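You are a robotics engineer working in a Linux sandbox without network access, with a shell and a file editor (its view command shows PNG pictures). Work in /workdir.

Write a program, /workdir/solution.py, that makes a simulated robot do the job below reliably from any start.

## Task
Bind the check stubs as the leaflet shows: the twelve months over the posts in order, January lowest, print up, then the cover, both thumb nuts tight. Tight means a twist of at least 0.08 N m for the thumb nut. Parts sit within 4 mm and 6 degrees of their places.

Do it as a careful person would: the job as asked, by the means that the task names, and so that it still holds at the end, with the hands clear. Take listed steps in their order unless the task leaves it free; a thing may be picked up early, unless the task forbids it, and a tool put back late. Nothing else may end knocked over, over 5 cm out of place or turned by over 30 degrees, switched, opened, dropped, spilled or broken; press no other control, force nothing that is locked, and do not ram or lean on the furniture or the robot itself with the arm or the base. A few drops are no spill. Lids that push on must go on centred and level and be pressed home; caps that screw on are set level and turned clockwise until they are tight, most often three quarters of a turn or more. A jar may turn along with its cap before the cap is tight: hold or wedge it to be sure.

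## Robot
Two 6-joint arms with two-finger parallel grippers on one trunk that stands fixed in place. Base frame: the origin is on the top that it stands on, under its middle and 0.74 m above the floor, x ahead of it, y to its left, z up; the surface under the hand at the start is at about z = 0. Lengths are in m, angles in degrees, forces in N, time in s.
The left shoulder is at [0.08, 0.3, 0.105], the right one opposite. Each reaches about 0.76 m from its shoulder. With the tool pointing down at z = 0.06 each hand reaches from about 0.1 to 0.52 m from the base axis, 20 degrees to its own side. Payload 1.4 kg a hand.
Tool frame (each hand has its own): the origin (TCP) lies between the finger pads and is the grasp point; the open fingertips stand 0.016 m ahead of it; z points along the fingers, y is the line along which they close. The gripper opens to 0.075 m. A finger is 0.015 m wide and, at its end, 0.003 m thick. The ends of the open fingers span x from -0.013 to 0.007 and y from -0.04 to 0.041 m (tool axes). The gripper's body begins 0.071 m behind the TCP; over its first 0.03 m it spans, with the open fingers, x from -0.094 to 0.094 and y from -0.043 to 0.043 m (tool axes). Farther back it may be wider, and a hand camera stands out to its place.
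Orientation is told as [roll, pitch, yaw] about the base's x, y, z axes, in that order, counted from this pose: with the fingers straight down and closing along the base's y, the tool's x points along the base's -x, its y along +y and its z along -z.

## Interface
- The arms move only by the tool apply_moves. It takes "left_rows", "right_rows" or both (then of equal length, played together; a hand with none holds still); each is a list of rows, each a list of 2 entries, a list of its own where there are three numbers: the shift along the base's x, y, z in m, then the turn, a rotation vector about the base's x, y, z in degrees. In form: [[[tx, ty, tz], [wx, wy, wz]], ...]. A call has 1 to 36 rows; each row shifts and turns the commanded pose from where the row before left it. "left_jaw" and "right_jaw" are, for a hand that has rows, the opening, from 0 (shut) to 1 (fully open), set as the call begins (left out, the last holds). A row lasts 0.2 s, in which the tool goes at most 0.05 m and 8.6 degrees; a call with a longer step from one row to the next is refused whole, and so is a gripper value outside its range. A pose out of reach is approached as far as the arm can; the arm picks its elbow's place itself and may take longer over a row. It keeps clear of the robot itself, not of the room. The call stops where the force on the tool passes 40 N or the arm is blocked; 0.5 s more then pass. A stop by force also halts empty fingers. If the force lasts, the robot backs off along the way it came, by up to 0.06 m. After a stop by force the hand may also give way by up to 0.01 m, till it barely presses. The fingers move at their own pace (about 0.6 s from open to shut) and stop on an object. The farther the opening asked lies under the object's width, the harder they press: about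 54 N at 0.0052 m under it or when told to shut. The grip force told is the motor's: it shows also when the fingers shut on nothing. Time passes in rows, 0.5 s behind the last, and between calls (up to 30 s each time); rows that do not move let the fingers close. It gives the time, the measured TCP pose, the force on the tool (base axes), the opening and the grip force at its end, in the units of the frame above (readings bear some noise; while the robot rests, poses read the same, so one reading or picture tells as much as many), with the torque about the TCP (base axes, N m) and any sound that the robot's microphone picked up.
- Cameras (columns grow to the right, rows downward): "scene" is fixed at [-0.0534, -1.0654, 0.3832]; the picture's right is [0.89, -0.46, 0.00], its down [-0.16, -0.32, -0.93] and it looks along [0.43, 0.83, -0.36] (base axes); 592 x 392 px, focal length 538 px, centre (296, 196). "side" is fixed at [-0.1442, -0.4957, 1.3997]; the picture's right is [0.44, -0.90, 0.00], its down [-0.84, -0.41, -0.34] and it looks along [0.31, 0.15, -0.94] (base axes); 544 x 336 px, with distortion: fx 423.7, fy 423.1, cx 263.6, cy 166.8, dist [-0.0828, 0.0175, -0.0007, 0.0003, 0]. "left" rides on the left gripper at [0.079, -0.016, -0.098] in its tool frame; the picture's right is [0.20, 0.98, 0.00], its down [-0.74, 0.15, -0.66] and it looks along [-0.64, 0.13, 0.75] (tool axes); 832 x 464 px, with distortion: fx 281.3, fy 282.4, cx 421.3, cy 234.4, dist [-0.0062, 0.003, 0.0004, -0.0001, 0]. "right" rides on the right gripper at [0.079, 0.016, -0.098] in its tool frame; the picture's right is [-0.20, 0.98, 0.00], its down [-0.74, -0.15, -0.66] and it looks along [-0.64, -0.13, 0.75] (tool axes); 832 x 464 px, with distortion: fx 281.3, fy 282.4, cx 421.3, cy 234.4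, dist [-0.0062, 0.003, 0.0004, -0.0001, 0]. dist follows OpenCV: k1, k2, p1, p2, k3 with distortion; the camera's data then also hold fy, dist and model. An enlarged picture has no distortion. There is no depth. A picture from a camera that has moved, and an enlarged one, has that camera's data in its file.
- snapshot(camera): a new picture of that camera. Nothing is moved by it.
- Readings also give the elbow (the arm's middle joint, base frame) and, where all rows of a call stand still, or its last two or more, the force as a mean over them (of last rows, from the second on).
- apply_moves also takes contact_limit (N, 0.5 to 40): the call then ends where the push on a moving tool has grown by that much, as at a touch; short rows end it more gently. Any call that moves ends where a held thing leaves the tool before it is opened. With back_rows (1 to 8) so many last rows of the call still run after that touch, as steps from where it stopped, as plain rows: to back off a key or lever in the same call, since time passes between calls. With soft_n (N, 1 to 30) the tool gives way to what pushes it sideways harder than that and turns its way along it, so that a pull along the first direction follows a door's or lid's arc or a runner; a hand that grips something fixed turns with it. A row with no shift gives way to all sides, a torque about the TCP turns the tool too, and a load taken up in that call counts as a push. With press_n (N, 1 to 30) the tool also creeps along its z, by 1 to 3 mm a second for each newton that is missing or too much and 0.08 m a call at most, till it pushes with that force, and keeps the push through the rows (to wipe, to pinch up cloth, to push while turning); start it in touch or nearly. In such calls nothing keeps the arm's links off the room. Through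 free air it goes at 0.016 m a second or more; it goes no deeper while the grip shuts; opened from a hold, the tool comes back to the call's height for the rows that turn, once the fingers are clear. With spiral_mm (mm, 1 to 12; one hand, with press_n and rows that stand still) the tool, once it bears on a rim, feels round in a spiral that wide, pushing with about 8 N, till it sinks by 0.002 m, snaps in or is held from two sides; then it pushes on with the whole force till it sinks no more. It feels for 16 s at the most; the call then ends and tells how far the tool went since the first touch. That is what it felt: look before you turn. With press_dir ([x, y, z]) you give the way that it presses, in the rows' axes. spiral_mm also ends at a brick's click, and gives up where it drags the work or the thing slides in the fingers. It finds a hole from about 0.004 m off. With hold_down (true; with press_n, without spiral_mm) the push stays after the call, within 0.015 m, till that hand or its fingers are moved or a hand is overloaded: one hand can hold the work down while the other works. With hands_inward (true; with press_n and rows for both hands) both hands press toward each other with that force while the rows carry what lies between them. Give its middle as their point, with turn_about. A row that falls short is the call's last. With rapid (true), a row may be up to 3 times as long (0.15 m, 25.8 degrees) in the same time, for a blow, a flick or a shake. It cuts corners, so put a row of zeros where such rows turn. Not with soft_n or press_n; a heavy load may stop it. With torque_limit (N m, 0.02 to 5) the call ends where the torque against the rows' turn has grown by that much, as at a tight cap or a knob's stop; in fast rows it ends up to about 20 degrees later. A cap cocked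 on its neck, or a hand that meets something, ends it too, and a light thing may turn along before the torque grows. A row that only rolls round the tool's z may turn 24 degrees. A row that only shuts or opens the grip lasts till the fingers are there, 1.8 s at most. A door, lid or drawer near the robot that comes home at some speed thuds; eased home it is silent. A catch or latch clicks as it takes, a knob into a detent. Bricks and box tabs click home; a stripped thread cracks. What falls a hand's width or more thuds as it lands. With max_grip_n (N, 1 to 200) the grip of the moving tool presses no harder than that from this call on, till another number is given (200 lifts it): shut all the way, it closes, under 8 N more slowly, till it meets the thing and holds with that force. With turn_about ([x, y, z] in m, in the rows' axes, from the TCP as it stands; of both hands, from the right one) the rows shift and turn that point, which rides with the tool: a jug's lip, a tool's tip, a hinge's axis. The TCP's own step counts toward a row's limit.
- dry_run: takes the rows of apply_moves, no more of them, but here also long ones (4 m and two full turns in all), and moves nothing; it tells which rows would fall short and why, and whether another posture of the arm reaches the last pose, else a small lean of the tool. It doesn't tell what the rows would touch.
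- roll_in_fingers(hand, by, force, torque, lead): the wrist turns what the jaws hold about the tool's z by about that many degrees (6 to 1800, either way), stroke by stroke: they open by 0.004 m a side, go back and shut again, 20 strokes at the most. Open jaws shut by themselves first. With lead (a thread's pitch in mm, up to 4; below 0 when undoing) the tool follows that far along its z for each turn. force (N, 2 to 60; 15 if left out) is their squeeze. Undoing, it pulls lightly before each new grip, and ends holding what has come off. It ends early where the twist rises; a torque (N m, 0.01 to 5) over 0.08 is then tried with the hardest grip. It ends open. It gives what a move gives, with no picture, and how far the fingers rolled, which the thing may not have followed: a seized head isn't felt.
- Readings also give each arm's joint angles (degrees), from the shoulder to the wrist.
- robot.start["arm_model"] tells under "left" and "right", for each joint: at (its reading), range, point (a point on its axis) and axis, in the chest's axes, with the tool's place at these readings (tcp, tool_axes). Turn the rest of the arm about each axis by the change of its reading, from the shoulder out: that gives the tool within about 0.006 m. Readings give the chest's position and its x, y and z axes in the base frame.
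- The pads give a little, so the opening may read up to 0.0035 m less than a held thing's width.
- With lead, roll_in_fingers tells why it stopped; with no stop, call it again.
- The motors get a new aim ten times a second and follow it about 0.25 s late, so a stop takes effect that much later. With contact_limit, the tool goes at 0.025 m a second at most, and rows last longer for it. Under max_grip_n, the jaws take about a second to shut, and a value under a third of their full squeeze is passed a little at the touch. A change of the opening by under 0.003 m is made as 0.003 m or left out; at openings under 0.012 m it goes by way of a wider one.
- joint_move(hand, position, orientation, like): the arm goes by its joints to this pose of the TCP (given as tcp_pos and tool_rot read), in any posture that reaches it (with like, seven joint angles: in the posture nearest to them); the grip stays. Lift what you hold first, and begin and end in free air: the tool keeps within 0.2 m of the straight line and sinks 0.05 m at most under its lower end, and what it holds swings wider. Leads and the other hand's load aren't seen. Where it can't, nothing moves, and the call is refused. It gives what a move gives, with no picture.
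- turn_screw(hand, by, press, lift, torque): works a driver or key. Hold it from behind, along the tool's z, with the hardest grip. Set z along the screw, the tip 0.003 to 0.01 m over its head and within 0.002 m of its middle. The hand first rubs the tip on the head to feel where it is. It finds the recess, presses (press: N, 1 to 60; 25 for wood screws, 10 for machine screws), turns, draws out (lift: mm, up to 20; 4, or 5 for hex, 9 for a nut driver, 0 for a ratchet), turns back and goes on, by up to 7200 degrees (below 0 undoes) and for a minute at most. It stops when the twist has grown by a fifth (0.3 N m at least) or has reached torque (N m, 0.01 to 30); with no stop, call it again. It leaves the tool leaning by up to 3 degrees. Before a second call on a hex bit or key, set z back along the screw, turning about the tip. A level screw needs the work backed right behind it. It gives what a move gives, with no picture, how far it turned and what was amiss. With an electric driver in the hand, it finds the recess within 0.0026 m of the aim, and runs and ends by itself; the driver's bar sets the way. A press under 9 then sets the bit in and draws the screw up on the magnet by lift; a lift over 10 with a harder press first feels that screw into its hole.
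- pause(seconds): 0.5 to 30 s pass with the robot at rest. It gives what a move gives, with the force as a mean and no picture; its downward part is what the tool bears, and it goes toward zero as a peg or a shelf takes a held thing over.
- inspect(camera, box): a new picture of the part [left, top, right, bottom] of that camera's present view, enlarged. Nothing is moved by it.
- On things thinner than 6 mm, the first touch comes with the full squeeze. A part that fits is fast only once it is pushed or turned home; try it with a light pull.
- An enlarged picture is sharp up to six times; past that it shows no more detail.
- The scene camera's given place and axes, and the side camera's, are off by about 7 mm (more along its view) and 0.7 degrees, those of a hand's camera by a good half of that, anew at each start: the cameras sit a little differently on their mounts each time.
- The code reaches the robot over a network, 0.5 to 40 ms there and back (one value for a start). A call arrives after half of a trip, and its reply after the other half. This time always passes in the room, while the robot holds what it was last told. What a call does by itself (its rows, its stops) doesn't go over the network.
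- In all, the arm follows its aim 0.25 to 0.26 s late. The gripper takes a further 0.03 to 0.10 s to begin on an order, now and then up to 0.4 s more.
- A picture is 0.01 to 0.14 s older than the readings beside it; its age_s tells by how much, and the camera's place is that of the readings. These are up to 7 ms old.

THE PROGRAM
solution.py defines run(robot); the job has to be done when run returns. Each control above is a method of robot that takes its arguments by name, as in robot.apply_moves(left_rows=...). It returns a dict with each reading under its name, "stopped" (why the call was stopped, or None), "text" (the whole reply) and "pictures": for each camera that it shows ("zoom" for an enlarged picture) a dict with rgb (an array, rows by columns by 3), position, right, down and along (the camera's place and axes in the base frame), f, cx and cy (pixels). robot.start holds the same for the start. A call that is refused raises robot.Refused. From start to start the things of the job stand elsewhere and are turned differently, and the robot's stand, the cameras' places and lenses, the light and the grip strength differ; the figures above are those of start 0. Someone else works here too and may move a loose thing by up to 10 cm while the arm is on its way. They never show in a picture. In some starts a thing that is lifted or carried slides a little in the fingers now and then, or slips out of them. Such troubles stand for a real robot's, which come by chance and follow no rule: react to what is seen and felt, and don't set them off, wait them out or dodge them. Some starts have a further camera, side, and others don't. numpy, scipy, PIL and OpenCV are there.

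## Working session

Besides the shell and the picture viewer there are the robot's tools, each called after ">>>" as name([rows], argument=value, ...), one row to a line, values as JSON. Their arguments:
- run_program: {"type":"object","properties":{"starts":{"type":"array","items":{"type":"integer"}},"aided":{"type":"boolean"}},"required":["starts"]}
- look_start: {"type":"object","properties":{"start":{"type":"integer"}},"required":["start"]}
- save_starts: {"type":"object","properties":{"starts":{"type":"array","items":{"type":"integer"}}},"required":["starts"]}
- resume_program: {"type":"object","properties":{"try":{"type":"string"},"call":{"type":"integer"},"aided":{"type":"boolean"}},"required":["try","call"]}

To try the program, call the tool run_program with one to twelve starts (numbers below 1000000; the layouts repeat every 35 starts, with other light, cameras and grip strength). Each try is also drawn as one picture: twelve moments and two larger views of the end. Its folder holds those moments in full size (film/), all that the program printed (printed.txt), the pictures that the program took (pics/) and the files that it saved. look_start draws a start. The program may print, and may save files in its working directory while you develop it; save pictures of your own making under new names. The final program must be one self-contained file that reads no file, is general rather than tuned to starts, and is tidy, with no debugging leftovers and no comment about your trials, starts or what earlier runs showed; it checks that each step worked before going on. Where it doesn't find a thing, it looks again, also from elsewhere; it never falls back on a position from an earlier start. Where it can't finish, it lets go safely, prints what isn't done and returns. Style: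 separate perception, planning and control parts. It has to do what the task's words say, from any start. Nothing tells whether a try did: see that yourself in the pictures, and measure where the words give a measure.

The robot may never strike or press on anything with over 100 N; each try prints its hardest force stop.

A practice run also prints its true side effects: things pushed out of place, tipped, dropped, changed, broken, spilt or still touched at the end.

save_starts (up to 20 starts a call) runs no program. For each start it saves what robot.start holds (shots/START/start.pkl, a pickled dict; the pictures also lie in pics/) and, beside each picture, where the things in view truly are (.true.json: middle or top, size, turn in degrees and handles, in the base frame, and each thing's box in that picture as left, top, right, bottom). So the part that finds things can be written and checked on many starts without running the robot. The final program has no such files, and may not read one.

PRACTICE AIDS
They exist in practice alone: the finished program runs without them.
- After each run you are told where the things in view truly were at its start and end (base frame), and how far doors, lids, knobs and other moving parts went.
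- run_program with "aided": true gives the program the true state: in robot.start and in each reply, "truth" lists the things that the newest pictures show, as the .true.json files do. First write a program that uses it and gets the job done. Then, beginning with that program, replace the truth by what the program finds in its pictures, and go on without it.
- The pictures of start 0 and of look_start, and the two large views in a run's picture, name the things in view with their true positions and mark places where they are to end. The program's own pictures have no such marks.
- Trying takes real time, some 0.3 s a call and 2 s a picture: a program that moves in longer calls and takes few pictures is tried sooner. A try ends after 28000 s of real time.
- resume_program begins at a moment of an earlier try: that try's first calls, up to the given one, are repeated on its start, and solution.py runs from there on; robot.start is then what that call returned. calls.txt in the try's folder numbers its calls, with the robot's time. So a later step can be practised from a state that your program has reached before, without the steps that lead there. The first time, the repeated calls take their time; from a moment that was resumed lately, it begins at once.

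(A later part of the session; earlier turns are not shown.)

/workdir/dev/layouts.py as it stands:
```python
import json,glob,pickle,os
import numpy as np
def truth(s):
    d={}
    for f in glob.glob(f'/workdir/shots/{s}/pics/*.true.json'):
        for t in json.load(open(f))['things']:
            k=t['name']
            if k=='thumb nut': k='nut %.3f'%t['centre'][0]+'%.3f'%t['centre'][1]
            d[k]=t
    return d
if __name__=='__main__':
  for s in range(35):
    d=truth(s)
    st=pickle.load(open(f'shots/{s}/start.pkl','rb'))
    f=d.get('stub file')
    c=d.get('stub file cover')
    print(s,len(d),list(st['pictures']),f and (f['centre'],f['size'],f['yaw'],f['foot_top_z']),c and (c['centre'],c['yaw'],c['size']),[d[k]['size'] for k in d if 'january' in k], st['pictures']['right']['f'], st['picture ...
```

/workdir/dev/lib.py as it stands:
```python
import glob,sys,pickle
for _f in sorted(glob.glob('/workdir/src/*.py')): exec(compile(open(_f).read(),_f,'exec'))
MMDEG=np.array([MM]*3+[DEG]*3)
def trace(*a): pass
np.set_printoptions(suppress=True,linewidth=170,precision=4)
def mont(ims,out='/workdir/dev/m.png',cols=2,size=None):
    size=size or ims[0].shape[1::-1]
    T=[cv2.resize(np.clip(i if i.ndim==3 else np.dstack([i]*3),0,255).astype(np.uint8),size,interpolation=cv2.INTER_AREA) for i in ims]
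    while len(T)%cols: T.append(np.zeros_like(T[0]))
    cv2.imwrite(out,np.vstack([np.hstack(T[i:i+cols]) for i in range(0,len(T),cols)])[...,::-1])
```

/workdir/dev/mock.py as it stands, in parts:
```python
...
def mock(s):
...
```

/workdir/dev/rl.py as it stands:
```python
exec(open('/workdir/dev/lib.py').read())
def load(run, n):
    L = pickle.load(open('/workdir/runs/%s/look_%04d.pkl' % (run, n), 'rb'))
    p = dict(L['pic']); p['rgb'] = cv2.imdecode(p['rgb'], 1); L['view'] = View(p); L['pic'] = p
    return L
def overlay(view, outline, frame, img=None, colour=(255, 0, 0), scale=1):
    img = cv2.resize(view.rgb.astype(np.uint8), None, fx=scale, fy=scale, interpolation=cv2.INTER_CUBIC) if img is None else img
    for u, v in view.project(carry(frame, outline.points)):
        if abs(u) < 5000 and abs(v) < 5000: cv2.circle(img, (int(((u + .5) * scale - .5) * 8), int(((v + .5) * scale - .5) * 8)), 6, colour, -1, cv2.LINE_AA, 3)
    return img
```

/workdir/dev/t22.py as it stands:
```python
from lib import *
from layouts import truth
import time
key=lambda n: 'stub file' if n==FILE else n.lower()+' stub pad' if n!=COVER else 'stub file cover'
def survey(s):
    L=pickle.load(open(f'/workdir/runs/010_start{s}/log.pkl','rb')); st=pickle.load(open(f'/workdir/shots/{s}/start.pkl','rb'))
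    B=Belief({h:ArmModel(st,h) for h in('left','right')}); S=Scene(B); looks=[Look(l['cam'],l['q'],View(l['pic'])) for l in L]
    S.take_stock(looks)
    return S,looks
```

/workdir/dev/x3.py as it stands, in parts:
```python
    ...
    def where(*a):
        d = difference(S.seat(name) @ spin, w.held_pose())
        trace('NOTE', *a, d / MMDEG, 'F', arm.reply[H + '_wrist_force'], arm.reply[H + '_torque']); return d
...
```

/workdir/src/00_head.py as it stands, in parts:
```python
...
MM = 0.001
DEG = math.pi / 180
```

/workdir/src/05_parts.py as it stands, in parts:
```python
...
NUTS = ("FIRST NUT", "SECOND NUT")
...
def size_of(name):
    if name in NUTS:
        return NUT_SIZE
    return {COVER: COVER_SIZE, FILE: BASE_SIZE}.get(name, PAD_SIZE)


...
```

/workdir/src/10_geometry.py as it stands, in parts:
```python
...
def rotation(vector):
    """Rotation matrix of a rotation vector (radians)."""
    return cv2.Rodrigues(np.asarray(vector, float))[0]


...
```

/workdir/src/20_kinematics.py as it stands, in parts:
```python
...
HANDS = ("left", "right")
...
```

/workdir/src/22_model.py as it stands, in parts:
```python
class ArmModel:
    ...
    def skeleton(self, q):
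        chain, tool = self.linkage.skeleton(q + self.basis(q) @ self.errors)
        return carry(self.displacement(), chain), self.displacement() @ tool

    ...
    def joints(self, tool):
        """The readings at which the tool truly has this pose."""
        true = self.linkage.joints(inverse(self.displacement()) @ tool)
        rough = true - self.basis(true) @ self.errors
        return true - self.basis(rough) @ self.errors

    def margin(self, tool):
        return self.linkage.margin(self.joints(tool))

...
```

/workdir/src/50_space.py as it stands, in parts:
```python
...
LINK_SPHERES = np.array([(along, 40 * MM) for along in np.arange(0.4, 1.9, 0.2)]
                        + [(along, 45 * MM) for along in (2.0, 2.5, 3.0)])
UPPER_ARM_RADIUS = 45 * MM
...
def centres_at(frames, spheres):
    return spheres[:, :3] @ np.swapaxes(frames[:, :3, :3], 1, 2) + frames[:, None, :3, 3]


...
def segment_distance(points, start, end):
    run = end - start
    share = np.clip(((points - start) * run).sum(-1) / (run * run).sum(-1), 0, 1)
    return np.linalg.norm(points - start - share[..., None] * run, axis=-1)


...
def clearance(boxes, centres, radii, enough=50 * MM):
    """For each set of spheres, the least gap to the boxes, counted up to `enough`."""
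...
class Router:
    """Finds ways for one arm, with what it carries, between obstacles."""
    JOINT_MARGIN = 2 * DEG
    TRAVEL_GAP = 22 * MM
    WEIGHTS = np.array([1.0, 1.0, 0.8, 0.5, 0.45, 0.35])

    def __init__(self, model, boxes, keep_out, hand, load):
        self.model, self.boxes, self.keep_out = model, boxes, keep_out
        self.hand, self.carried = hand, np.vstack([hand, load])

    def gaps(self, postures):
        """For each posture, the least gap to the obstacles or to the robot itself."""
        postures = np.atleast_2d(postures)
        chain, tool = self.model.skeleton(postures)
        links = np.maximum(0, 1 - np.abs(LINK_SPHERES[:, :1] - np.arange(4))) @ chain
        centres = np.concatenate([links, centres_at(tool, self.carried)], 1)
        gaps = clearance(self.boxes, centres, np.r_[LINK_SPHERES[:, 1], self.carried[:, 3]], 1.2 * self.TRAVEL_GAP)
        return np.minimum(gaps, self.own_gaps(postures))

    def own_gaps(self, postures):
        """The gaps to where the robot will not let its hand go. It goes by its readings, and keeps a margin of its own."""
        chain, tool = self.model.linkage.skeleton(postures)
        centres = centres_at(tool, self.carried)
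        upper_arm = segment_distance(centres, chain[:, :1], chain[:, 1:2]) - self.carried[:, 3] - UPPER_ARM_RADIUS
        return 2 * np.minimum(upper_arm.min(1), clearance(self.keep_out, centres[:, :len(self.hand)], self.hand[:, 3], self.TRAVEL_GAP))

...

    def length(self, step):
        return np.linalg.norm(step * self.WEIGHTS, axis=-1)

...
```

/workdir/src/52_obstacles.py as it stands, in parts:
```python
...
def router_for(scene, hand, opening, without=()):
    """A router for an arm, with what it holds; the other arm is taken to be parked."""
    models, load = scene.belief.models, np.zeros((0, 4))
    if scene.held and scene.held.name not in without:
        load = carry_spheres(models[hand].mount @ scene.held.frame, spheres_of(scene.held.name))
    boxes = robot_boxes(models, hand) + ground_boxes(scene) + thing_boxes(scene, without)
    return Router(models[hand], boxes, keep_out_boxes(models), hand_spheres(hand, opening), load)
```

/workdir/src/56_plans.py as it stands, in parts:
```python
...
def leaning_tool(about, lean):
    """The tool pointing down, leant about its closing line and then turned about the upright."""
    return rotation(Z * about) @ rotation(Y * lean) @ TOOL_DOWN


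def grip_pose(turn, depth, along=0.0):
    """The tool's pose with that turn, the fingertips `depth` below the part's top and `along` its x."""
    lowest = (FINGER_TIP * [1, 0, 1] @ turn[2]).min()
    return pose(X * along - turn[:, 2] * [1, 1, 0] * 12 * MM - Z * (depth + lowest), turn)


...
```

```bash
cd /workdir/dev && cat > t44.py <<'E'
from mock import *
def best_of(S,n,tools):
    f=S.things[n]; best=(-1e3,)
    for h in HANDS:
        R=router_for(S,h,size_of(n)[1]+7*MM,[n]); q=R.model.joints(f@tools); ok=R.model.linkage.margin(q)>2*DEG
        if not ok.any(): continue
        og=R.own_gaps(q[ok])/2; R.own_gaps=lambda p: np.ones(len(p)); g=R.gaps(q[ok]); og[g<.7*MM]=-1
        best=max(best,(round(og.max()/MM),h[0],int((og>-.007).sum()),int(np.flatnonzero(ok)[og.argmax()])))
    return best
for s,n in ((10,'MAY'),(14,'MAY'),(15,'MAY'),(29,'MAY'),(17,NUTS[0]),(19,NUTS[0]),(20,NUTS[1]),(25,NUTS[0])):
    S,st=mock(s); out=[]
    if n in NUTS: sets=[list(itertools.product(range(0,360,15),l,[0],sd)) for l,sd in (([*range(-35,21,5),30,50,60,-50,-60],[0]),(range(-60,61,5),[0]),(range(-60,61,5),[-20,-10,0,10,20]))]
    else: sets=[list(itertools.product((0,180),l,a,sd)) for l,a,sd in ((range(-35,31,5),range(-42,43,14),[0]),(range(-60,61,5),range(-42,43,14),[0]),(range(-60,61,5),range(-48,49,12),[0]),(range(-60,61,5),range(-48,49,12),[-5,0,5]))]
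    for P in sets:
        tools=np.array([grip_pose(leaning_tool(a*DEG,l*DEG)@rotation(X*sd*DEG),size_of(n)[2]-(3+abs(sd)*(.2 if n in NUTS else .5))*MM,al*MM) for a,l,al,sd in P]); b=best_of(S,n,tools); out.append((b[:3],P[b[3]]))
    print(s,n,out)
E
python3 t44.py; python3 - <<'E'
import sys; sys.path.insert(0,'/workdir/dev')
from t22 import *
for s in (17,19,20,25,21,32):
    print(s,[(np.round(t['centre'],3).tolist(),{k:v for k,v in t.items() if k in('yaw','size','tilt')}) for k,t in truth(s).items() if 'nut' in k])
E
```

```text
10 MAY [((-3, 'r', 2), (180, -5, -14, 0)), ((-3, 'r', 2), (180, -5, -14, 0)), ((-1, 'r', 2), (180, -5, -12, 0)), ((2, 'l', 8), (0, 5, -48, 5))]
14 MAY [((11, 'r', 13), (0, 0, -42, 0)), ((11, 'r', 13), (0, 0, -42, 0)), ((11, 'r', 16), (0, 0, -36, 0)), ((19, 'r', 58), (0, -5, -48, -5))]
15 MAY [((14, 'l', 27), (180, 20, -42, 0)), ((14, 'l', 27), (180, 20, -42, 0)), ((18, 'l', 37), (180, 20, -48, 0)), ((18, 'l', 124), (180, 20, -48, 0))]
29 MAY [((10, 'l', 42), (180, 0, -42, 0)), ((10, 'l', 45), (180, 0, -42, 0)), ((14, 'l', 61), (180, -5, -48, 0)), ((17, 'l', 174), (180, 5, -48, -5))]
17 FIRST NUT [((1, 'l', 2), (60, 10, 0, 0)), ((1, 'l', 2), (60, 10, 0, 0)), ((12, 'l', 20), (45, 0, 0, -20))]
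19 FIRST NUT [((8, 'r', 13), (315, 20, 0, 0)), ((8, 'r', 18), (315, 20, 0, 0)), ((13, 'r', 212), (345, 0, 0, 20))]
20 SECOND NUT [((9, 'r', 76), (285, 20, 0, 0)), ((9, 'r', 91), (285, 25, 0, 0)), ((12, 'r', 422), (270, 25, 0, -10))]
25 FIRST NUT [((9, 'r', 43), (195, 20, 0, 0)), ((9, 'r', 54), (195, 20, 0, 0)), ((9, 'r', 374), (195, 20, 0, 0))]
17 [([0.144, 0.262, 0.007], {'size': [0.019, 0.019, 0.013], 'yaw': -39.0, 'tilt': 0}), ([0.186, 0.207, 0.013], {'size': [0.019, 0.019, 0.013], 'yaw': 155.0, 'tilt': 0})]
19 [([0.147, -0.276, 0.007], {'size': [0.019, 0.019, 0.013], 'yaw': -1.0, 'tilt': 0}), ([0.283, -0.053, 0.013], {'size': [0.019, 0.019, 0.013], 'yaw': 92.0, 'tilt': 0})]
20 [([0.147, -0.02, 0.01], {'size': [0.019, 0.019, 0.013], 'yaw': -87.0, 'tilt': 23}), ([0.01, -0.183, 0.007], {'size': [0.019, 0.019, 0.013], 'yaw': -117.0, 'tilt': 0})]
25 [([0.079, -0.166, 0.007], {'size': [0.019, 0.019, 0.013], 'yaw': -131.0, 'tilt': 0}), ([0.257, -0.137, 0.013], {'size': [0.019, 0.019, 0.013], 'yaw': 176.0, 'tilt': 0})]
21 [([0.125, -0.221, 0.007], {'size': [0.019, 0.019, 0.013], 'yaw': -10.0, 'tilt': 0}), ([0.238, -0.358, 0.013], {'size': [0.019, 0.019, 0.013], 'yaw': -177.0, 'tilt': 0})]
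32 [([0.136, -0.233, 0.007], {'size': [0.019, 0.019, 0.013], 'yaw': 92.0, 'tilt': 0}), ([0.254, -0.08, 0.013], {'size': [0.019, 0.019, 0.013], 'yaw': -68.0, 'tilt': 0})]
```

```bash
cd /workdir && python3 - <<'E'
p='src/50_space.py'; s=open(p).read()
old=s[s.index('    def gaps(self, postures):'):s.index('    def length(self')]
new='''    def room(self, postures):
        """For each posture, the least gap to the obstacles."""
        chain, tool = self.model.skeleton(postures)
        links = np.maximum(0, 1 - np.abs(LINK_SPHERES[:, :1] - np.arange(4))) @ chain
        centres = np.concatenate([links, centres_at(tool, self.carried)], 1)
        return clearance(self.boxes, centres, np.r_[LINK_SPHERES[:, 1], self.carried[:, 3]], 1.2 * self.TRAVEL_GAP)

    def own_room(self, postures):
        """For each posture, the gap to where the robot, going by its readings, may refuse to put its hand."""
        chain, tool = self.model.linkage.skeleton(postures)
        centres = centres_at(tool, self.carried)
        upper_arm = segment_distance(centres, chain[:, :1], chain[:, 1:2]) - self.carried[:, 3] - UPPER_ARM_RADIUS
        body = clearance(self.keep_out, centres[:, :len(self.hand)], self.hand[:, 3], self.TRAVEL_GAP)
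        return np.minimum(upper_arm.min(1), body)

    def gaps(self, postures):
        return np.minimum(self.room(postures), 2 * self.own_room(postures))

    def strain(self, tools, gap=0.7 * MM):
        """For an array of tool poses: 0 if at ease, more near a joint's end or the body, endless if out of reach or in touch."""
        postures = self.model.joints(tools)
        margins = self.model.linkage.margin(postures)
        strain = np.where(margins > self.JOINT_MARGIN, np.maximum(0, 2 - margins / (4 * DEG)), np.inf)
        reached = np.isfinite(strain)
        if reached.any():
            own = self.own_room(postures[reached])
            possible = (self.room(postures[reached]) > gap) & (own > -self.LEEWAY)
            strain[reached] += np.where(possible, np.maximum(0, 1 - own / (4 * MM)), np.inf)
        return strain

'''
s=s.replace(old,new).replace('''    TRAVEL_GAP = 22 * MM
''','''    TRAVEL_GAP, LEEWAY = 22 * MM, 14 * MM
''')
open(p,'w').write(s)
E
grep -n "\.gaps(" src/*.py; cat src/35_file.py src/34_leaves.py src/32_edges.py
```

```text
src/50_space.py:119:        end_gaps = self.gaps(ends) - 2 * MM
src/50_space.py:125:            return all((self.gaps(postures[part]) >= needed[part]).all() for part in (np.s_[::6], np.s_[:]))
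src/54_viewpoints.py:25:        return self.postures[router.gaps(self.postures) > router.TRAVEL_GAP]
def cylinder_sides(frame, top, bottom, radius, spacing=2 * MM):
    """The two edges that an upright cylinder shows to the camera."""
    eye = inverse(frame)[:3, 3] - top
    aside = np.cross(Z, eye) / max(norm(eye[:2]), 1e-9)
    return joined([straight_edge(top + side * radius * aside, bottom + side * radius * aside, side * aside, 0, spacing)
                   for side in (-1, 1)])


def in_sight(outline, frame, low, high):
    """The part of an outline that the box between two corners does not cover."""
    eye = inverse(frame)[:3, 3]
    shares = (np.array([low, high])[:, None] - eye) / (outline.points - eye + 1e-12)
    return outline[shares.min(0).max(1) > np.minimum(shares.max(0).min(1), 1)]


def tip_outline(view, frame):
    """The thread at the end of a post and, where it is large enough in the picture, its flat tip."""
    eye = inverse(frame)[:3, 3]
    pixel = norm(eye) / view.focal[0]
    sides = cylinder_sides(frame, -Z * 2 * MM, -Z * 7.5 * MM, THREAD_RADIUS, min(2.5 * pixel, 1 * MM))
    return joined([sides, circle_edge(np.zeros(3), TIP_RADIUS)]) if eye[2] > 0 and TIP_RADIUS > 2.8 * pixel else sides


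def file_outline(view, filled, frame):
    """The base and the posts, as far as a stack of the height `filled` leaves them to be seen."""
    edges = [slab_edges(view, frame, rectangle_edge(BASE_SIZE, corner=5 * MM), BASE_SIZE[2])]
    for post in HOLES:
        tip, neck = post + Z * POST_HEIGHT, post + Z * (POST_HEIGHT - THREAD_LENGTH - 1 * MM)
        edges.append(tip_outline(view, frame @ pose(tip)).shifted(tip))
        if filled + 6 * MM < neck[2]:
            edges.append(cylinder_sides(frame, neck, post + Z * (filled + 3 * MM), POST_RADIUS, 3 * MM))
    if not filled:
        return joined(edges + [rectangle_edge(DASH_SIZE, dash, -1, 0.6 * MM) for dash in DASHES])
    reach = COVER_SIZE / 2 + 1 * MM
    return in_sight(joined(edges), frame, (-reach[0], -reach[1], 0.0), (reach[0], reach[1], filled + 1 * MM))
READING_RANGE = 0.52


def leaf_outline(view, name, frame):
    size = size_of(name)
    edges = [slab_edges(view, frame, rectangle_edge(size), size[2])]
    edges += [circle_edge(hole, HOLE_RADIUS, 1) for hole in HOLES]
    if name == COVER:
        edges.append(rectangle_edge(LABEL_SIZE, LABEL_MIDDLE, -1))
    return joined(edges)


def face_colour(view, frame):
    """The colour of the blank strip between a leaf's holes."""
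    strip, shown = view.face(frame @ pose((0, 16 * MM, 0)), (52 * MM, 10 * MM), 2 * MM)
    return np.median(strip[shown], axis=0) if shown.sum() > 5 else None


def dark_spots(plan):
    """Round dark spots of a hole's size that have an even, brighter surround."""
    light = np.log(plan.rgb.mean(2) + 12)
    response = cv2.GaussianBlur(light, (0, 0), 5.0) - cv2.GaussianBlur(light, (0, 0), 2.2)
    spots = peaks_of(response * plan.shown, 7, 0.05)[:3000].astype(np.float32)
    if not len(spots):
        return spots
    angle = np.arange(16) * math.pi / 8
    ring = spots[:, None] + 7.0 * np.column_stack([np.cos(angle), np.sin(angle)]).astype(np.float32)
    smooth = cv2.GaussianBlur(light, (0, 0), 1.0)
    around = np.sort(cv2.remap(smooth, ring, None, cv2.INTER_LINEAR), axis=1)
    middle = cv2.remap(smooth, spots[:, None], None, cv2.INTER_LINEAR)[:, 0]
    depth = around[:, 8] - middle
    return spots[(depth > 0.17) & (around[:, 1] - middle > 0.55 * depth) & (around[:, 14] - around[:, 8] < 0.5 * depth)]


def leaf_guesses(view, camera, height):
    """Poses, in the camera's frame, of leaves at about that height whose holes two dark spots could be."""
    plan = PlanView(view, camera, height)
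    span = HOLES[1, 0] - HOLES[0, 0]
    for left, right in itertools.permutations(plan.place(dark_spots(plan)), 2):
        apart = math.dist(left, right)
        if 0.8 * span < apart < 1.25 * span:
            middle = camera[:3, 3] + ((left + right) / 2 - camera[:3, 3]) * span / apart
            frame = flat_pose(*middle, math.atan2(right[1] - left[1], right[0] - left[0]))
            guess = inverse(camera) @ frame @ pose(-HOLES.mean(0))
            if norm(guess[:3, 3]) < READING_RANGE and looks_printed(view, guess):
                yield guess


def looks_printed(view, frame):
    """Whether the face is blank between the holes and has print below them."""
    face, shown = view.face(frame, (80 * MM, 44 * MM), 1 * MM)
    if shown.mean() < 0.7:
        return False
    light = np.log(face.mean(2) + 12)
    detail = light - cv2.GaussianBlur(light, (0, 0), 5.0)
    blank, printed = (light[2:13, 14:66] - cv2.blur(light[2:13, 14:66], (13, 11))).std(), detail[16:34, 14:66].std()
    return blank < 0.1 and printed > 2 * blank and printed > 0.03


def bears_label(view, frame):
    """Whether the face is dark with a light label, as the cover's is."""
    label, shown = view.face(frame @ pose(LABEL_MIDDLE), np.multiply(LABEL_SIZE, 0.85), 2 * MM)
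    colour = face_colour(view, frame)
    return colour is not None and shown.mean() > 0.6 and np.median(label[shown]) > 1.6 * colour.mean()
@dataclass
class Outline:
    """Points on a model's edges, the directions across and along them, and how the light changes outward.

    A shade of 1 means lighter outward, -1 darker outward, 0 either.
    """
    points: np.ndarray
    outward: np.ndarray
    along: np.ndarray
    shade: np.ndarray

    def __getitem__(self, chosen):
        return Outline(*(part[chosen] for part in vars(self).values()))

    def shifted(self, shift):
        return Outline(self.points + shift, self.outward, self.along, self.shade)


def joined(outlines):
    return Outline(*(np.concatenate(parts) for parts in zip(*(vars(outline).values() for outline in outlines))))


def straight_edge(start, end, outward, shade=0, spacing=2 * MM):
    start, end = np.asarray(start, float), np.asarray(end, float)
    count = max(2, int(norm(end - start) / spacing))
    along = (end - start) / norm(end - start)
    return Outline(np.linspace(start, end, count), np.tile(outward, (count, 1)), np.tile(along, (count, 1)),
                   np.full(count, shade))


def rectangle_edge(size, middle=(0.0, 0.0, 0.0), shade=0, corner=2.5 * MM):
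    edges = []
    for out, half_out, run, half_run in ((X, size[0] / 2, Y, size[1] / 2), (Y, size[1] / 2, X, size[0] / 2)):
        for side in (-1, 1):
            foot, half = np.asarray(middle) + side * half_out * out, run * (half_run - corner)
            edges.append(straight_edge(foot - half, foot + half, side * out, shade))
    return joined(edges)


def circle_edge(middle, radius, shade=0, count=20):
    angle = np.arange(count) * 2 * math.pi / count
    radial = np.column_stack([np.cos(angle), np.sin(angle), np.zeros(count)])
    return Outline(middle + radius * radial, radial, np.cross(Z, radial), np.full(count, shade))


def slab_edges(view, frame, top, thickness):
    """The edges of a slab's top, and those of its foot that stand clear of them in the picture."""
    foot = top.shifted(-Z * thickness)
    pixels, normals = edge_normals(view, top, frame)
    clear = ((view.project(carry(frame, foot.points)) - pixels) * normals).sum(1)
    return joined([top[(clear < 0.7) | (clear > 2.5)], foot[clear > 2.5][::2]])


def edge_normals(view, outline, frame):
    """Pixels of an outline and its outward normals in the picture."""
    pixels = view.project(carry(frame, outline.points))
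    run = view.project(carry(frame, outline.points + 0.1 * MM * outline.along)) - pixels
    out = view.project(carry(frame, outline.points + 0.1 * MM * outline.outward)) - pixels
    normals = run[:, ::-1] * [1, -1] / (np.linalg.norm(run, axis=1, keepdims=True) + 1e-12)
    return pixels, normals * np.sign((normals * out).sum(1))[:, None]


def edge_slopes(view, points, normals, frame):
    """How far each edge moves along its normal, in pixels, with a nudge of the frame."""
    x, y, z = carry(frame, points).T
    nx, ny = (normals * view.focal).T
    shift = np.column_stack([nx / z, ny / z, -(nx * x + ny * y) / z ** 2]) @ frame[:3, :3]
    return np.hstack([shift, np.cross(points, shift)])


def peak_near(values, index):
    """For each row, the place of the peak at or next to the sample `index`, in fractions of a sample."""
    rows = np.arange(len(values))
    index = index - 1 + np.argmax([values[rows, index + k] for k in (-1, 0, 1)], axis=0)
    before, at, after = (values[rows, index + k] for k in (-1, 0, 1))
    return index + np.clip(0.5 * (before - after) / np.minimum(before - 2 * at + after, -1e-9), -1, 1)


def row_slopes(colours):
    return ndimage.gaussian_filter1d(colours, 1.3, axis=1, order=1, mode="nearest")


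class Profiles:
    """The picture along short lines across an outline, with the steps of colour that lie on them."""

    def __init__(self, view, outline, frame, reach):
        pixels, normals = edge_normals(view, outline, frame)
        seen = view.shows(pixels + normals) & view.shows(pixels - normals) & (carry(frame, outline.points)[:, 2] > 0.02)
        self.count = int(seen.sum())
        if not self.count:
            return
        self.pitch = max(0.5, reach / 40)
        self.offsets = np.arange(-int(reach / self.pitch) - 4, int(reach / self.pitch) + 5) * self.pitch
        self.slopes = edge_slopes(view, outline.points[seen], normals[seen], frame)
        lines = pixels[seen, None] + normals[seen, None] * self.offsets[None, :, None]
        run = normals[seen, None, ::-1] * [1, -1]
        self.colours = sum(view.sample(lines + run * k) for k in (-1.0, 0.0, 1.0)) / 3
        rise = row_slopes(np.log(self.colours + 25))
        steep = np.linalg.norm(rise, axis=2)
        is_step = (steep == ndimage.maximum_filter1d(steep, 3, axis=1)) & (steep > 0.02) & view.shows(lines)
        is_step &= rise.sum(2) * outline.shade[seen, None] >= 0
        is_step[:, :3] = is_step[:, -3:] = False
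        self.strength = is_step * steep / (steep + 0.05)

    def consensus(self, covariance, miss):
        """The nudge that puts most of the outline on steps; the prior is centred on the nudge `miss`."""
        centre = self.slopes @ miss
        spread = np.sqrt(((self.slopes @ covariance) * self.slopes).sum(1) + 1)
        chance = self.strength ** 2 * np.exp(-0.5 * ((self.offsets - centre[:, None]) / spread[:, None]) ** 2) + 1e-12
        drawn = np.random.default_rng(0).choice(chance.size, (500, 7), p=(chance / chance.sum()).ravel())
        rows, columns = np.unravel_index(drawn, chance.shape)
        stiffness = np.linalg.inv(covariance)
        slopes = np.swapaxes(self.slopes[rows], 1, 2)
        pull = slopes @ (self.offsets[columns] - centre[rows])[..., None]
        steps = np.linalg.solve(slopes @ self.slopes[rows] + self.pitch ** 2 * stiffness, pull)[..., 0]
        steps = np.vstack([steps, np.zeros(6), -miss])
        around = np.array([np.roll(self.strength, -k, axis=1) * math.exp(-k * k / 5) for k in range(-3, 4)])
        worth, target = around.max(0), self.offsets + (around.argmax(0) - 3) * self.pitch - centre[:, None]
        lines = np.arange(self.count)
        for keep in (40, 20, 8, 1):
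            places = np.round(((steps + miss) @ self.slopes.T - self.offsets[0]) / self.pitch)
            places = np.clip(places, 0, len(self.offsets) - 1).astype(int)
            score = worth[lines, places].sum(1) - 0.5 * ((steps @ stiffness) * steps).sum(1)
            places = places[np.argsort(-score)[:keep]]
            weighted = self.slopes.T * worth[lines, places][:, None]
            pull = weighted @ target[lines, places][..., None]
            steps = np.linalg.solve(weighted @ self.slopes + self.pitch ** 2 * stiffness, pull)[..., 0]
        return steps[0] + miss

    def nearest(self):
        """Which lines have a step, and its offset, measured in linear light."""
        score = self.strength * np.exp(-0.5 * (self.offsets / 1.5) ** 2)
        steep = np.linalg.norm(row_slopes(self.colours ** GAMMA), axis=2)
        places = peak_near(steep, np.maximum(score.argmax(1), 3))
        return score.max(1) > 0, self.offsets[0] + self.pitch * places


@dataclass
class Fit:
    """A pose in the camera's frame, its information matrix, and the share and number of edges that agree."""
    frame: np.ndarray
    information: np.ndarray = field(default_factory=lambda: np.zeros((6, 6)))
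    support: float = 0.0
    count: int = 0


def covariance_of(shift, turn):
    return np.diag(np.r_[np.broadcast_to(shift, 3), np.broadcast_to(turn, 3)] ** 2.0)


def fit_outline(view, outline_at, expected, covariance):
    """Fits a model to the picture's edges. `outline_at` gives the model's outline for a pose."""
    frame = expected
    outline = outline_at(frame)
    slopes = edge_slopes(view, outline.points, edge_normals(view, outline, frame)[1], frame)
    reach = min(2.5 * np.sqrt(np.percentile(((slopes @ covariance) * slopes).sum(1), 80)), 60.0)
    while reach > 1.5:
        profiles = Profiles(view, outline_at(frame), frame, reach + 1)
        if profiles.count < 8:
            return Fit(expected)
        frame = nudge(frame, profiles.consensus(covariance, difference(frame, expected)))
        reach *= 0.35
    stiffness = np.linalg.inv(covariance) / 9
    for tolerance in (1.5, 0.9, 0.6):
        profiles = Profiles(view, outline_at(frame), frame, 2.5)
        if profiles.count < 8:
            return Fit(expected)
        found, offsets = profiles.nearest()
        step, hold = np.zeros(6), stiffness @ difference(frame, expected)
        for _ in range(4):
            misses = offsets - profiles.slopes @ step
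            weighted = profiles.slopes.T * found / (1 + (misses / tolerance) ** 2) ** 2 / 0.8 ** 2
            information = weighted @ profiles.slopes
            step = np.linalg.solve(information + stiffness, weighted @ offsets + hold)
        frame = nudge(frame, step)
    agree = int((found & (np.abs(misses) < 0.8)).sum())
    return Fit(frame, information, agree / profiles.count, agree)
```

```bash
cd /workdir && grep -n "SETBACK\|CHECKPOINT" runs/019_start105/trace.txt | tail -32; cat dev/tr.sh dev/v.py
```

```text
36:CHECKPOINT call 29 stack 0 real 82 s
68:CHECKPOINT call 49 stack 0 real 114 s
118:CHECKPOINT call 79 stack 1 real 161 s
167:CHECKPOINT call 108 stack 2 real 205 s
215:CHECKPOINT call 136 stack 3 real 244 s
263:CHECKPOINT call 164 stack 4 real 285 s
316:CHECKPOINT call 197 stack 5 real 323 s
364:CHECKPOINT call 225 stack 6 real 377 s
427:CHECKPOINT call 262 stack 7 real 438 s
474:CHECKPOINT call 289 stack 8 real 477 s
521:CHECKPOINT call 316 stack 9 real 513 s
567:CHECKPOINT call 342 stack 10 real 553 s
617:CHECKPOINT call 372 stack 11 real 601 s
663:CHECKPOINT call 398 stack 12 real 640 s
694:SETBACK the file is not where it was
695:CHECKPOINT call 414 stack 12 real 667 s
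704:CHECKPOINT call 418 stack 12 real 681 s
714:CHECKPOINT call 424 stack 12 real 695 s
742:SETBACK the file is not where it was
743:CHECKPOINT call 437 stack 12 real 721 s
752:CHECKPOINT call 441 stack 12 real 734 s
762:CHECKPOINT call 447 stack 12 real 748 s
791:SETBACK the file is not where it was
792:CHECKPOINT call 461 stack 12 real 771 s
801:CHECKPOINT call 465 stack 12 real 783 s
811:CHECKPOINT call 471 stack 12 real 795 s
857:CHECKPOINT call 497 stack 13 real 852 s
914:CHECKPOINT call 530 stack 13 real 939 s
1061:CHECKPOINT call 648 stack 13 real 1804 s
1117:CHECKPOINT call 680 stack 13 real 1884 s
1265:CHECKPOINT call 797 stack 13 real 2724 s
1328:SETBACK SECOND NUT has not come tight
# tr.sh RUN FROM TO
awk -v a=$2 -v b=$3 '/^#[0-9]+ /{n=substr($1,2)+0} n>=a && n<=b' /workdir/runs/$1/trace.txt | sed 's/the torque grew by the amount asked; the commanded pose is now the measured one/TQ/; s/max_grip_n/g/; s/right_jaw/j/; s/left_jaw/j/; s/  */ /g' | cut -c1-${4:-230}
exec(open('/workdir/dev/rl.py').read())
ims=[]
for n in map(int,sys.argv[2:]):
    L=load(sys.argv[1],n); v=L['view']; im=v.rgb.astype(np.uint8).copy(); back=inverse(L['camera'])
    if L['held']:
        name,fr=L['held']; overlay(v,barrel_outline(fr) if name in NUTS else leaf_outline(v,name,fr),fr,im,(0,255,0))
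    for name,f in L['things'].items():
        fr=back@f
        if fr[2,3]>.03: overlay(v,tip_outline(v,fr) if 'TIP' in name else barrel_outline(fr) if name in NUTS else file_outline(v,stack_height(L['stack']),fr) if name==FILE else leaf_outline(v,name,fr)[::2],fr,im)
    cv2.putText(im,str(n),(5,25),0,.8,(255,255,0),2); ims.append(im)
mont(ims,size=(832,464) if len(ims)<5 else (624,348),cols=2 if len(ims)<5 else 3)
```

```bash
cd /workdir && cat runs/019_start105/printed.txt | cut -c1-160; tail -32 runs/019_start105/trace.txt | cut -c1-250; cat runs/019_start133/printed.txt | cut -c1-160
```

```text
call 414 SETBACK the file is not where it was
call 437 SETBACK the file is not where it was
call 461 SETBACK the file is not where it was
call 527 NOTE pressed {} [-0.31  0.23  6.83] 0.538
call 530 NOTE stroke right [-0.25  0.07 -0.97] 120 0.404
call 554 NOTE screwing 2 120 0 5.83 -89.5
call 571 NOTE screwing 5 120 0 4.97 -89.3
call 586 NOTE screwing 8 120 0 4.21 -89.3
call 604 NOTE screwing 11 120 0 3.39 -89.3
call 623 NOTE screwing 14 120 0 2.49 -89.4
call 647 NOTE screwing 18 3.43 2 1.88 -89.4
call 677 NOTE pressed {} [-0.11 -0.03  6.97] 0.644
call 680 NOTE stroke right [-0.18  0.18 -0.97] 120 0.398
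call 703 NOTE screwing 2 120 0 4.74 -88.1
call 721 NOTE screwing 5 120 0 4.56 -88.2
call 737 NOTE screwing 8 120 0 3.82 -88.6
call 755 NOTE screwing 11 120 0 2.96 -88.6
call 771 NOTE screwing 14 120 0 2.03 -88.5
call 796 NOTE screwing 18 18.3 2 1.42 -88.8
call 797 NOTE twist 0.3
call 797 NOTE stroke right [-0.18  0.18 -0.97] 120 0.395
call 817 NOTE screwing 1 28.8 2 1.41 -88.9
call 818 NOTE twist 0.6
call 818 NOTE stroke right [-0.18  0.18 -0.97] 120 0.396
call 840 NOTE screwing 2 119 0 1.62 -89.6
call 841 SETBACK SECOND NUT has not come tight
calls 842 real 2984 s stack 13
#819 r apply 1 {'max_grip_n': 200, 'right_jaw': 0.416} d [0. 0. 0.] t 1164 [ 284.4 -332.1  190.4] F [-0.8, -0.7, -0.9] T [-0.01, 0.04, -0.02] w 31.6 0.1  
#820 r apply 1  d [ 0.3  0.2 -4.4] t 1165 [ 284.3 -332.4  187.3] F [-0.6, 1.1, 1.0] T [-0.01, 0.01, 0.02] w 31.6 0.2  
#821 snapshot right
follow FILE False 0.5 4 [ 0.04 -0.03 -0.   -0.01 -0.01 -0.01] 0.0062
saw COV
#822 inspect right [326, 121, 512, 225]
follow SECOND NUT True 0.894 126 [ 0.49 -0.13 -0.    0.01  0.    0.  ] 0.583
#823 r apply 3 {'contact_limit': 14.0} d [  0.2  -0.4 -18.5] t 1166 [ 285.2 -332.   168.3] F [2.3, -1.8, 3.1] T [-0.03, 0.02, 0.06] w 31.6 0  
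#824 r apply 1 {'max_grip_n': 200, 'right_jaw': 0.0} d [0. 0. 0.] t 1167 [ 284.9 -331.9  168.2] F [0.0, 0.1, 0.7] T [0.02, -0.01, -0.01] w 17.8 54  
#825 r apply 19 {'torque_limit': 0.6, 'press_n': 2, 'press_dir': [0.0, 0.0, -1.0]} d [ 0.1  4.3 -0.1] t 1174 [ 292.2 -344.2  166.6] F [0.4, -0.5, -0.2] T [-0.07, -0.06, 0.0] w 0.0 41.4 STOP stopped in row 19 (right hand): the held thing left the tool
#826 r apply 1 {'max_grip_n': 200, 'right_jaw': 0.416} d [0. 0. 0.] t 1175 [ 290.5 -342.7  166. ] F [-0.1, -0.4, -0.4] T [-0.03, 0.02, 0.02] w 31.0 0  
#827 r apply 18  d [ 5.  22.6  1.2] t 1179 [ 295.7 -318.9  167.7] F [-1.8, 0.3, -0.5] T [-0.03, -0.03, 0.0] w 31.0 0.1  
#828 r apply 3  d [-11.2 -13.4   1.1] t 1181 [ 284.5 -331.7  168.1] F [0.5, 0.3, -1.1] T [0.02, 0.0, -0.01] w 31.0 0.1  
#829 r apply 1  d [-0.1 -1.3  0.7] t 1181 [ 284.2 -333.1  168.5] F [-0.5, -0.5, -0.2] T [0.0, 0.02, 0.03] w 31.0 0.1  
#830 r apply 1 {'max_grip_n': 200, 'right_jaw': 0.0} d [0. 0. 0.] t 1182 [ 282.9 -332.5  168.7] F [-0.3, 0.0, 0.5] T [0.02, 0.01, 0.0] w 17.8 54.4  
#831 r apply 19 {'torque_limit': 0.6} d [ 2.8  6.1 -0. ] t 1189 [ 284.8 -327.3  168.9] F [-1.1, 0.3, -1.2] T [0.01, -0.08, 0.23] w 17.5 54.2  
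#832 r apply 1 {'max_grip_n': 200, 'right_jaw': 0.416} d [0. 0. 0.] t 1190 [ 286.  -327.3  169.2] F [-1.2, 0.9, -1.4] T [-0.03, 0.0, 0.08] w 31.5 0  
#833 r apply 18  d [-2.6 -4.4  0.1] t 1194 [ 284.3 -332.   169.2] F [0.4, -0.8, 0.5] T [0.0, -0.02, -0.02] w 31.5 0  
#834 r apply 1  d [ 0.1 -1.  -0.4] t 1195 [ 284.4 -332.7  168.7] F [-0.6, 0.4, -1.2] T [-0.04, -0.02, -0.08] w 31.5 0  
#835 r apply 1 {'max_grip_n': 200, 'right_jaw': 0.0} d [0. 0. 0.] t 1196 [ 283.8 -332.   168.8] F [-0.3, -0.3, -0.1] T [-0.05, 0.03, -0.01] w 17.8 53.8  
#836 r apply 19 {'torque_limit': 0.6} d [ 1.8  4.6 -0.1] t 1204 [ 284.8 -328.   168.7] F [1.0, -0.5, 1.3] T [-0.04, -0.02, 0.27] w 17.5 54.2  
#837 r apply 1 {'max_grip_n': 200, 'right_jaw': 0.416} d [0. 0. 0.] t 1204 [ 285.5 -327.9  168.7] F [-0.1, 0.3, 0.2] T [0.02, 0.01, 0.05] w 31.5 0  
#838 r apply 18  d [-0.8 -3.3  0.1] t 1209 [ 285.3 -332.1  169. ] F [-0.4, 0.9, -1.0] T [0.01, -0.03, -0.05] w 31.5 0.1  
#839 snapshot right
follow FILE False 0.615 8 [ 0.68 -1.63  0.32 -0.47 -0.19  0.05] 14.1
saw COV
#840 inspect right [323, 143, 526, 256]
follow SECOND NUT True 0.873 124 [-0.68  0.49  0.21  0.03 -0.22 -0.  ] 1.84
NOTE screwing 2 119 0 1.62 -89.6
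#841 r apply 3  d [ 0.1  0.  22.1] t 1210 [ 284.6 -332.2  190.4] F [-1.3, 0.4, -2.4] T [-0.02, 0.0, 0.0] w 31.5 0  
SETBACK SECOND NUT has not come tight
#842 r apply 12  d [ 22.3 -83.  110.7] t 1213 [ 307.4 -414.   299.3] F [-0.8, 1.5, -2.8] T [0.0, 0.0, 0.02] w 31.5 0.2  
call 475 NOTE pressed {} [0.3  0.11 7.27] 0.245
call 478 NOTE stroke right [-0.41 -0.11 -0.91] 120 0.305
call 504 NOTE screwing 2 120 0 5.44 -89.9
call 523 NOTE screwing 5 120 0 4.84 -90.1
call 543 NOTE screwing 8 120 0 3.95 -90.1
call 564 NOTE screwing 11 120 0 3.09 -90.1
call 587 NOTE screwing 14 120 0 2.46 -90
call 613 NOTE screwing 18 33.7 2 1.87 -90
call 672 NOTE pressed {} [-0.86  0.78 10.71] 0.992
call 675 NOTE pressed {'spiral_mm': 3} [ 0.18 -0.42  7.61] 0.47
call 678 NOTE stroke right [-0.26 -0.   -0.97] 120 0.444
call 704 NOTE screwing 2 120 0 5.58 -89
call 722 NOTE screwing 5 120 0 4.95 -88.9
call 743 NOTE screwing 8 120 0 4.21 -89
call 761 NOTE screwing 11 120 0 3.35 -89.1
call 782 NOTE screwing 14 120 0 2.54 -89.1
call 803 NOTE screwing 18 21.9 2 1.88 -89.2
call 804 NOTE twist 0.3
call 804 NOTE stroke right [-0.26 -0.   -0.97] 120 0.436
call 821 NOTE screwing 1 34.9 2 1.78 -89.3
call 822 NOTE twist 0.6
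call 822 NOTE stroke right [-0.26 -0.   -0.97] 120 0.436
call 847 NOTE screwing 2 120 0 1.78 -90.3
call 848 SETBACK SECOND NUT has not come tight
calls 849 real 2955 s stack 13
```

```bash
cd /workdir && bash dev/tr.sh 019_start105 408 414 200; cd dev; python3 v.py 019_start105 413 414 437 485
```

```text
#408 r apply 1 d [ 0.9 -0.4 1. ] t 502 [ 369.2 -293.3 25.8] F [0.4, -0.5, -0.4] T [-0.04, 0.0, -0.03] w 65.5 0.1 
#409 r apply 1 {'g': 20.0, 'j': 0.0} d [0. 0. 0.] t 503 [ 369.8 -293.7 26.9] F [-1.9, 1.3, -0.1] T [0.02, -0.04, -0.05] w 53.2 16.1 
#410 r apply 5 d [ 0.4 -0. 46.1] t 505 [ 369.9 -294. 70.6] F [0.0, 0.3, -1.5] T [0.02, 0.02, -0.03] w 53.2 16.4 
#411 snapshot right
held 0.992 249 [-0.24 -0.44 0.76 -0.4 0. 0.04]
follow FILE True 0.675 85 [ 0.8 0.17 -0.86 0.23 0.06 -0.04] 4.78
saw DEC FIL
#412 r apply 27 d [-28.2 1.4 115.5] t 511 [ 342.3 -291.7 188.4] F [1.6, 0.5, 1.0] T [-0.01, 0.02, -0.03] w 53.1 16 
#413 snapshot right
held 0.964 242 [ 0.08 -0.05 0.2 0.03 -0.28 -0.02]
follow FILE False 0.805 33 [ 1.42 -2.23 0.12 -0.08 0.08 -0.31] 43.5
saw DEC
#414 snapshot right
held 0.968 243 [ 0. -0. 0.01 0.01 -0.01 -0. ]
follow FILE False 0.275 11 [ 0.36 0.24 -0.27 -0.09 -0.16 1.43] 17.5
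saw DEC
SETBACK the file is not where it was
CHECKPOINT call 414 stack 12 real 667 sTraceback (most recent call last):
  File "/workdir/dev/v.py", line 4, in <module>
    L=load(sys.argv[1],n); v=L['view']; im=v.rgb.astype(np.uint8).copy(); back=inverse(L['camera'])
  File "<string>", line 3, in load
FileNotFoundError: [Errno 2] No such file or directory: '/workdir/runs/019_start105/look_0485.pkl'
```

View /workdir/dev/m.png

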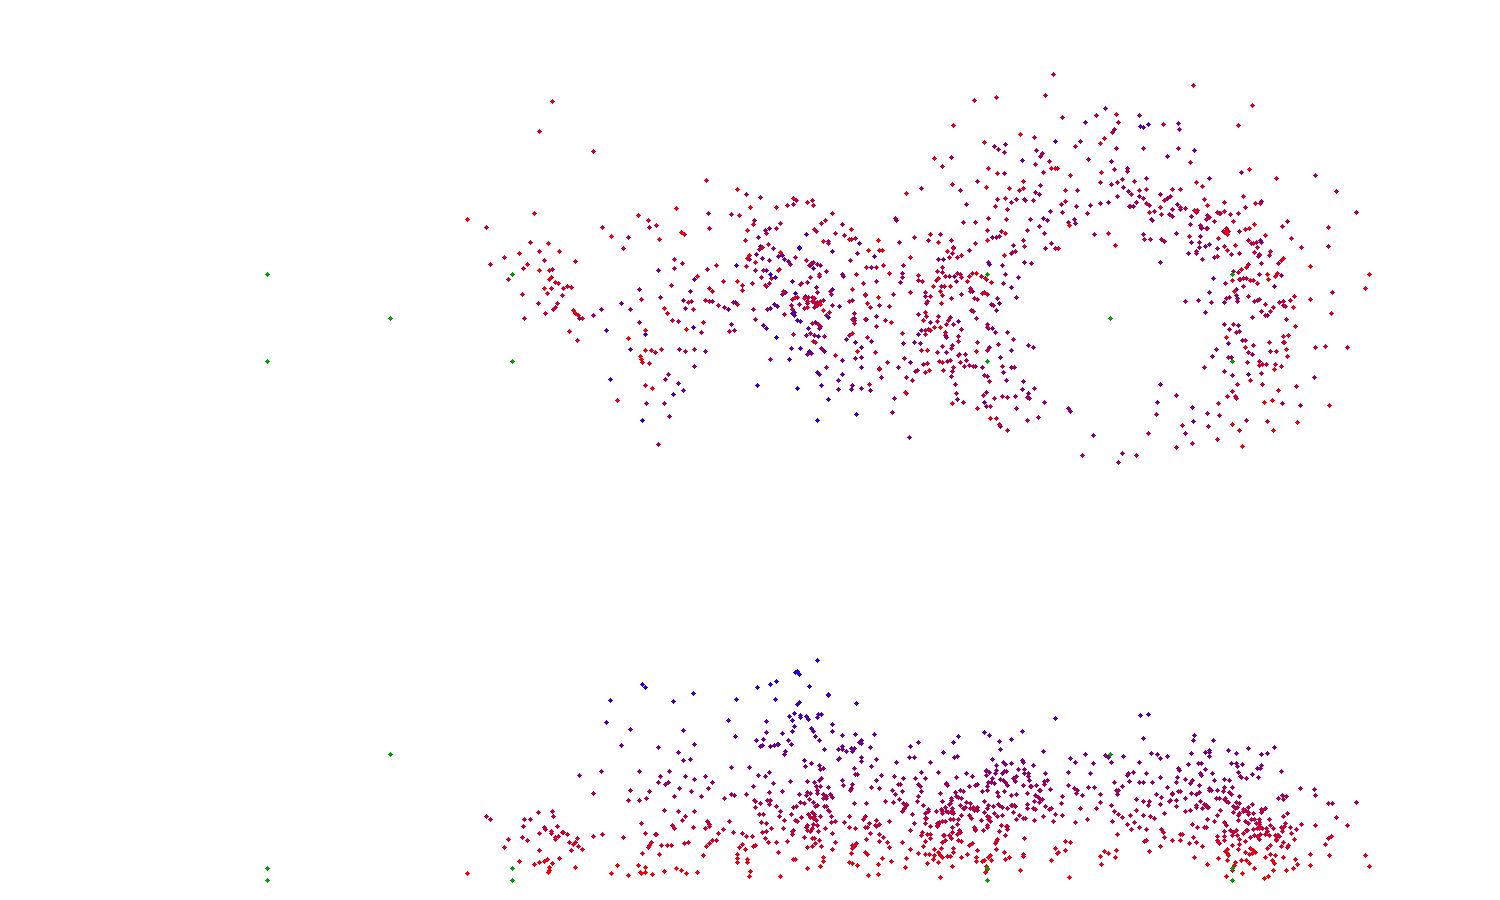

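```bash
cd /workdir/dev; python3 v.py 019_start105 411 413 436 460; bash tr.sh 019_start105 434 437 160;  bash tr.sh 019_start105 458 461 160; bash tr.sh 019_start105 480 497 160
```

```text
#434 snapshot right
held 0.943 232 [ 1.34 0.47 0.4 0.29 -0.28 -0.1 ]
follow FILE True 0.83 39 [-0.14 -0.54 0.07 -0.69 0.13 0.24] 1.9
saw DEC FIL
#435 r apply 25 d [-26.4 81.6 115. ] t 544 [ 344.1 -282.8 186.2] F [2.7, -0.8, 2.7] T [0.0, 0.03, -0.02] w 53.4 16.2 
#436 snapshot right
held 0.959 236 [-0.03 -0. -0.01 0.17 -0.08 0.01]
follow FILE False 0.25 10 [-0.44 0.54 0.04 0.1 0.07 -0.16] 0.865
saw DEC
#437 snapshot right
held 0.963 237 [-0.01 0.01 -0.01 -0.03 -0. 0.01]
follow FILE False 0.35 14 [-0.11 1.39 0.01 -0.11 0.07 -1.25] 26.2
saw DEC
SETBACK the file is not where it was
CHECKPOINT call 437 stack 12 real 721 s
#458 snapshot right
held 0.972 240 [-0.35 -0.22 0.4 0.45 0.08 -0.18]
follow FILE True 0.949 37 [ 0.84 0.76 -0.35 0.37 0.18 -0. ] 0.64
saw FIL
#459 r apply 25 d [160.1 102.4 114.9] t 578 [ 344.1 -296.3 185.2] F [1.3, -1.2, 0.7] T [-0.06, -0.01, -0.02] w 53.4 16.4 
#460 snapshot right
held 0.964 238 [-0.05 0.01 -0.05 -0.18 -0.01 0.06]
follow FILE False 0.333 13 [ 0.18 2.22 0.03 0.04 0.02 -0.91] 18.7
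saw DEC
#461 snapshot right
held 0.964 238 [ 0.01 -0. 0.01 0.02 -0. -0.01]
follow FILE False 0.927 38 [ 2.26 -1.95 0.53 0.16 -0.2 -0.42] 33.6
saw DEC
SETBACK the file is not where it was
CHECKPOINT call 461 stack 12 real 771 s
#480 r apply 1 {'g': 20.0, 'j': 0.0} d [0. 0. 0.] t 606 [ 366.7 -351.7 24.4] F [0.9, -1.4, 1.1] T [-0.04, 0.02, 0.06] w 53.4 15.9 
#481 r apply 5 d [ 0.5 0.1 48. ] t 608 [ 366.4 -351.5 69.5] F [-4.2, 2.1, -1.4] T [-0.03, -0.03, -0.04] w 53.4 16 
#482 snapshot right
held 0.928 192 [ 0.55 0.41 0.97 -0.02 -0.24 -0.06]
follow FILE True 1 66 [ 0.07 -0.53 0.2 -1.15 0.07 0.06] 4.66
saw DEC FIL
#483 r apply 26 d [-25.4 58.6 113.3] t 614 [ 340.7 -292.6 182.3] F [3.1, 0.2, 1.9] T [0.07, 0.04, 0.0] w 53.4 16.2 
#484 snapshot right
held 0.966 200 [-0.03 0. -0.03 0.44 -0.11 0.05]
follow FILE True 0.982 55 [-2.51 1.55 -0.26 0.22 0.43 -0.62] 8.04
saw FIL
#485 r apply 6 d [-70.6 1.7 -4. ] t 616 [ 271.5 -292.2 179.4] F [-0.2, 0.5, -0.4] T [0.0, 0.01, 0.01] w 53.4 15.9 
#486 r apply 1 d [-1.6 1. -1.1] t 617 [ 269.7 -290.9 177.7] F [3.4, -0.2, 0.9] T [0.01, 0.01, 0.03] w 53.4 16.3 
#487 snapshot right
held 0.918 190 [-0.13 0.05 -0.29 0.24 0.2 0.08]
follow FILE True 1 43 [-1.31 1.3 -1.92 0.02 0.16 0.17] 5.41
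saw FIL
#488 r apply 1 d [ 0.9 0.5 -4.1] t 618 [ 269.6 -290.5 174.5] F [2.5, 1.2, 1.6] T [-0.03, 0.04, 0.01] w 53.4 15.8 
#489 r apply 1 d [ 1. 0. -0.9] t 619 [ 270.5 -290.4 172.7] F [2.4, -0.6, 1.2] T [0.04, 0.02, 0.07] w 53.4 16.3 
#490 r apply 1 d [ 0.1 -0.8 0.9] t 620 [ 270.2 -291.2 173.4] F [-0.2, 0.1, -0.7] T [0.01, 0.01, 0.05] w 53.4 16.3 
over the tips [-0.04 -0.42 -0.17 -0.24 0.2 -0.01]
#491 r apply 3 {'contact_limit': 14.0} d [ 0.3 0.1 -11.8] t 621 [ 270.4 -290.9 162.3] F [0.5, -0.3, 0.6] T [0.02, 0.02, 0.0] w 53.4 16.1 
#492 snapshot right
held 0.937 194 [ 0.24 -0.09 0.61 -0.57 -0.4 -0.19]
holes [[ 0.53 0.76 -6.9 ] [ 0.53 0.11 -6.71]]
#493 r apply 3 {'contact_limit': 14.0} d [ 0.3 0.3 -7.5] t 622 [ 270.5 -290.8 154.9] F [-0.5, 1.3, 0.7] T [-0.05, 0.01, -0.08] w 53.4 16.5 
released at [-0.26 -0.01 2.2 ]
#494 r apply 1 {'g': 200, 'j': 0.8933333333333334} d [0. 0. 0.] t 623 [ 270.6 -290.4 155.1] F [-0.6, 0.2, -0.4] T [0.01, 0.0, 0.0] w 67.3 0.1 
#495 r apply 3 d [-0.3 -1.1 7.2] t 624 [ 271. -291.2 161.5] F [2.8, 0.2, 1.9] T [0.01, -0.01, 0.04] w 67.3 0.1 
#496 snapshot right
#497 r apply 3 d [-0.7 -0.5 17.7] t 625 [ 269.5 -292. 179.6] F [-1.5, 0.0, -1.3] T [0.01, 0.01, 0.01] w 67.3 0 
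on posts 0 0.876 233 [-0.38 -0.14 0.61 -0.65 -0.64 -0.07] COVER
CHECKPOINT call 497 stack 13 real 852 s
MOVE FIRST NUT 0.579 right [ 0.07 -0.25 -0.97] [-0.8 3. 7.97] 0.0322 False
```

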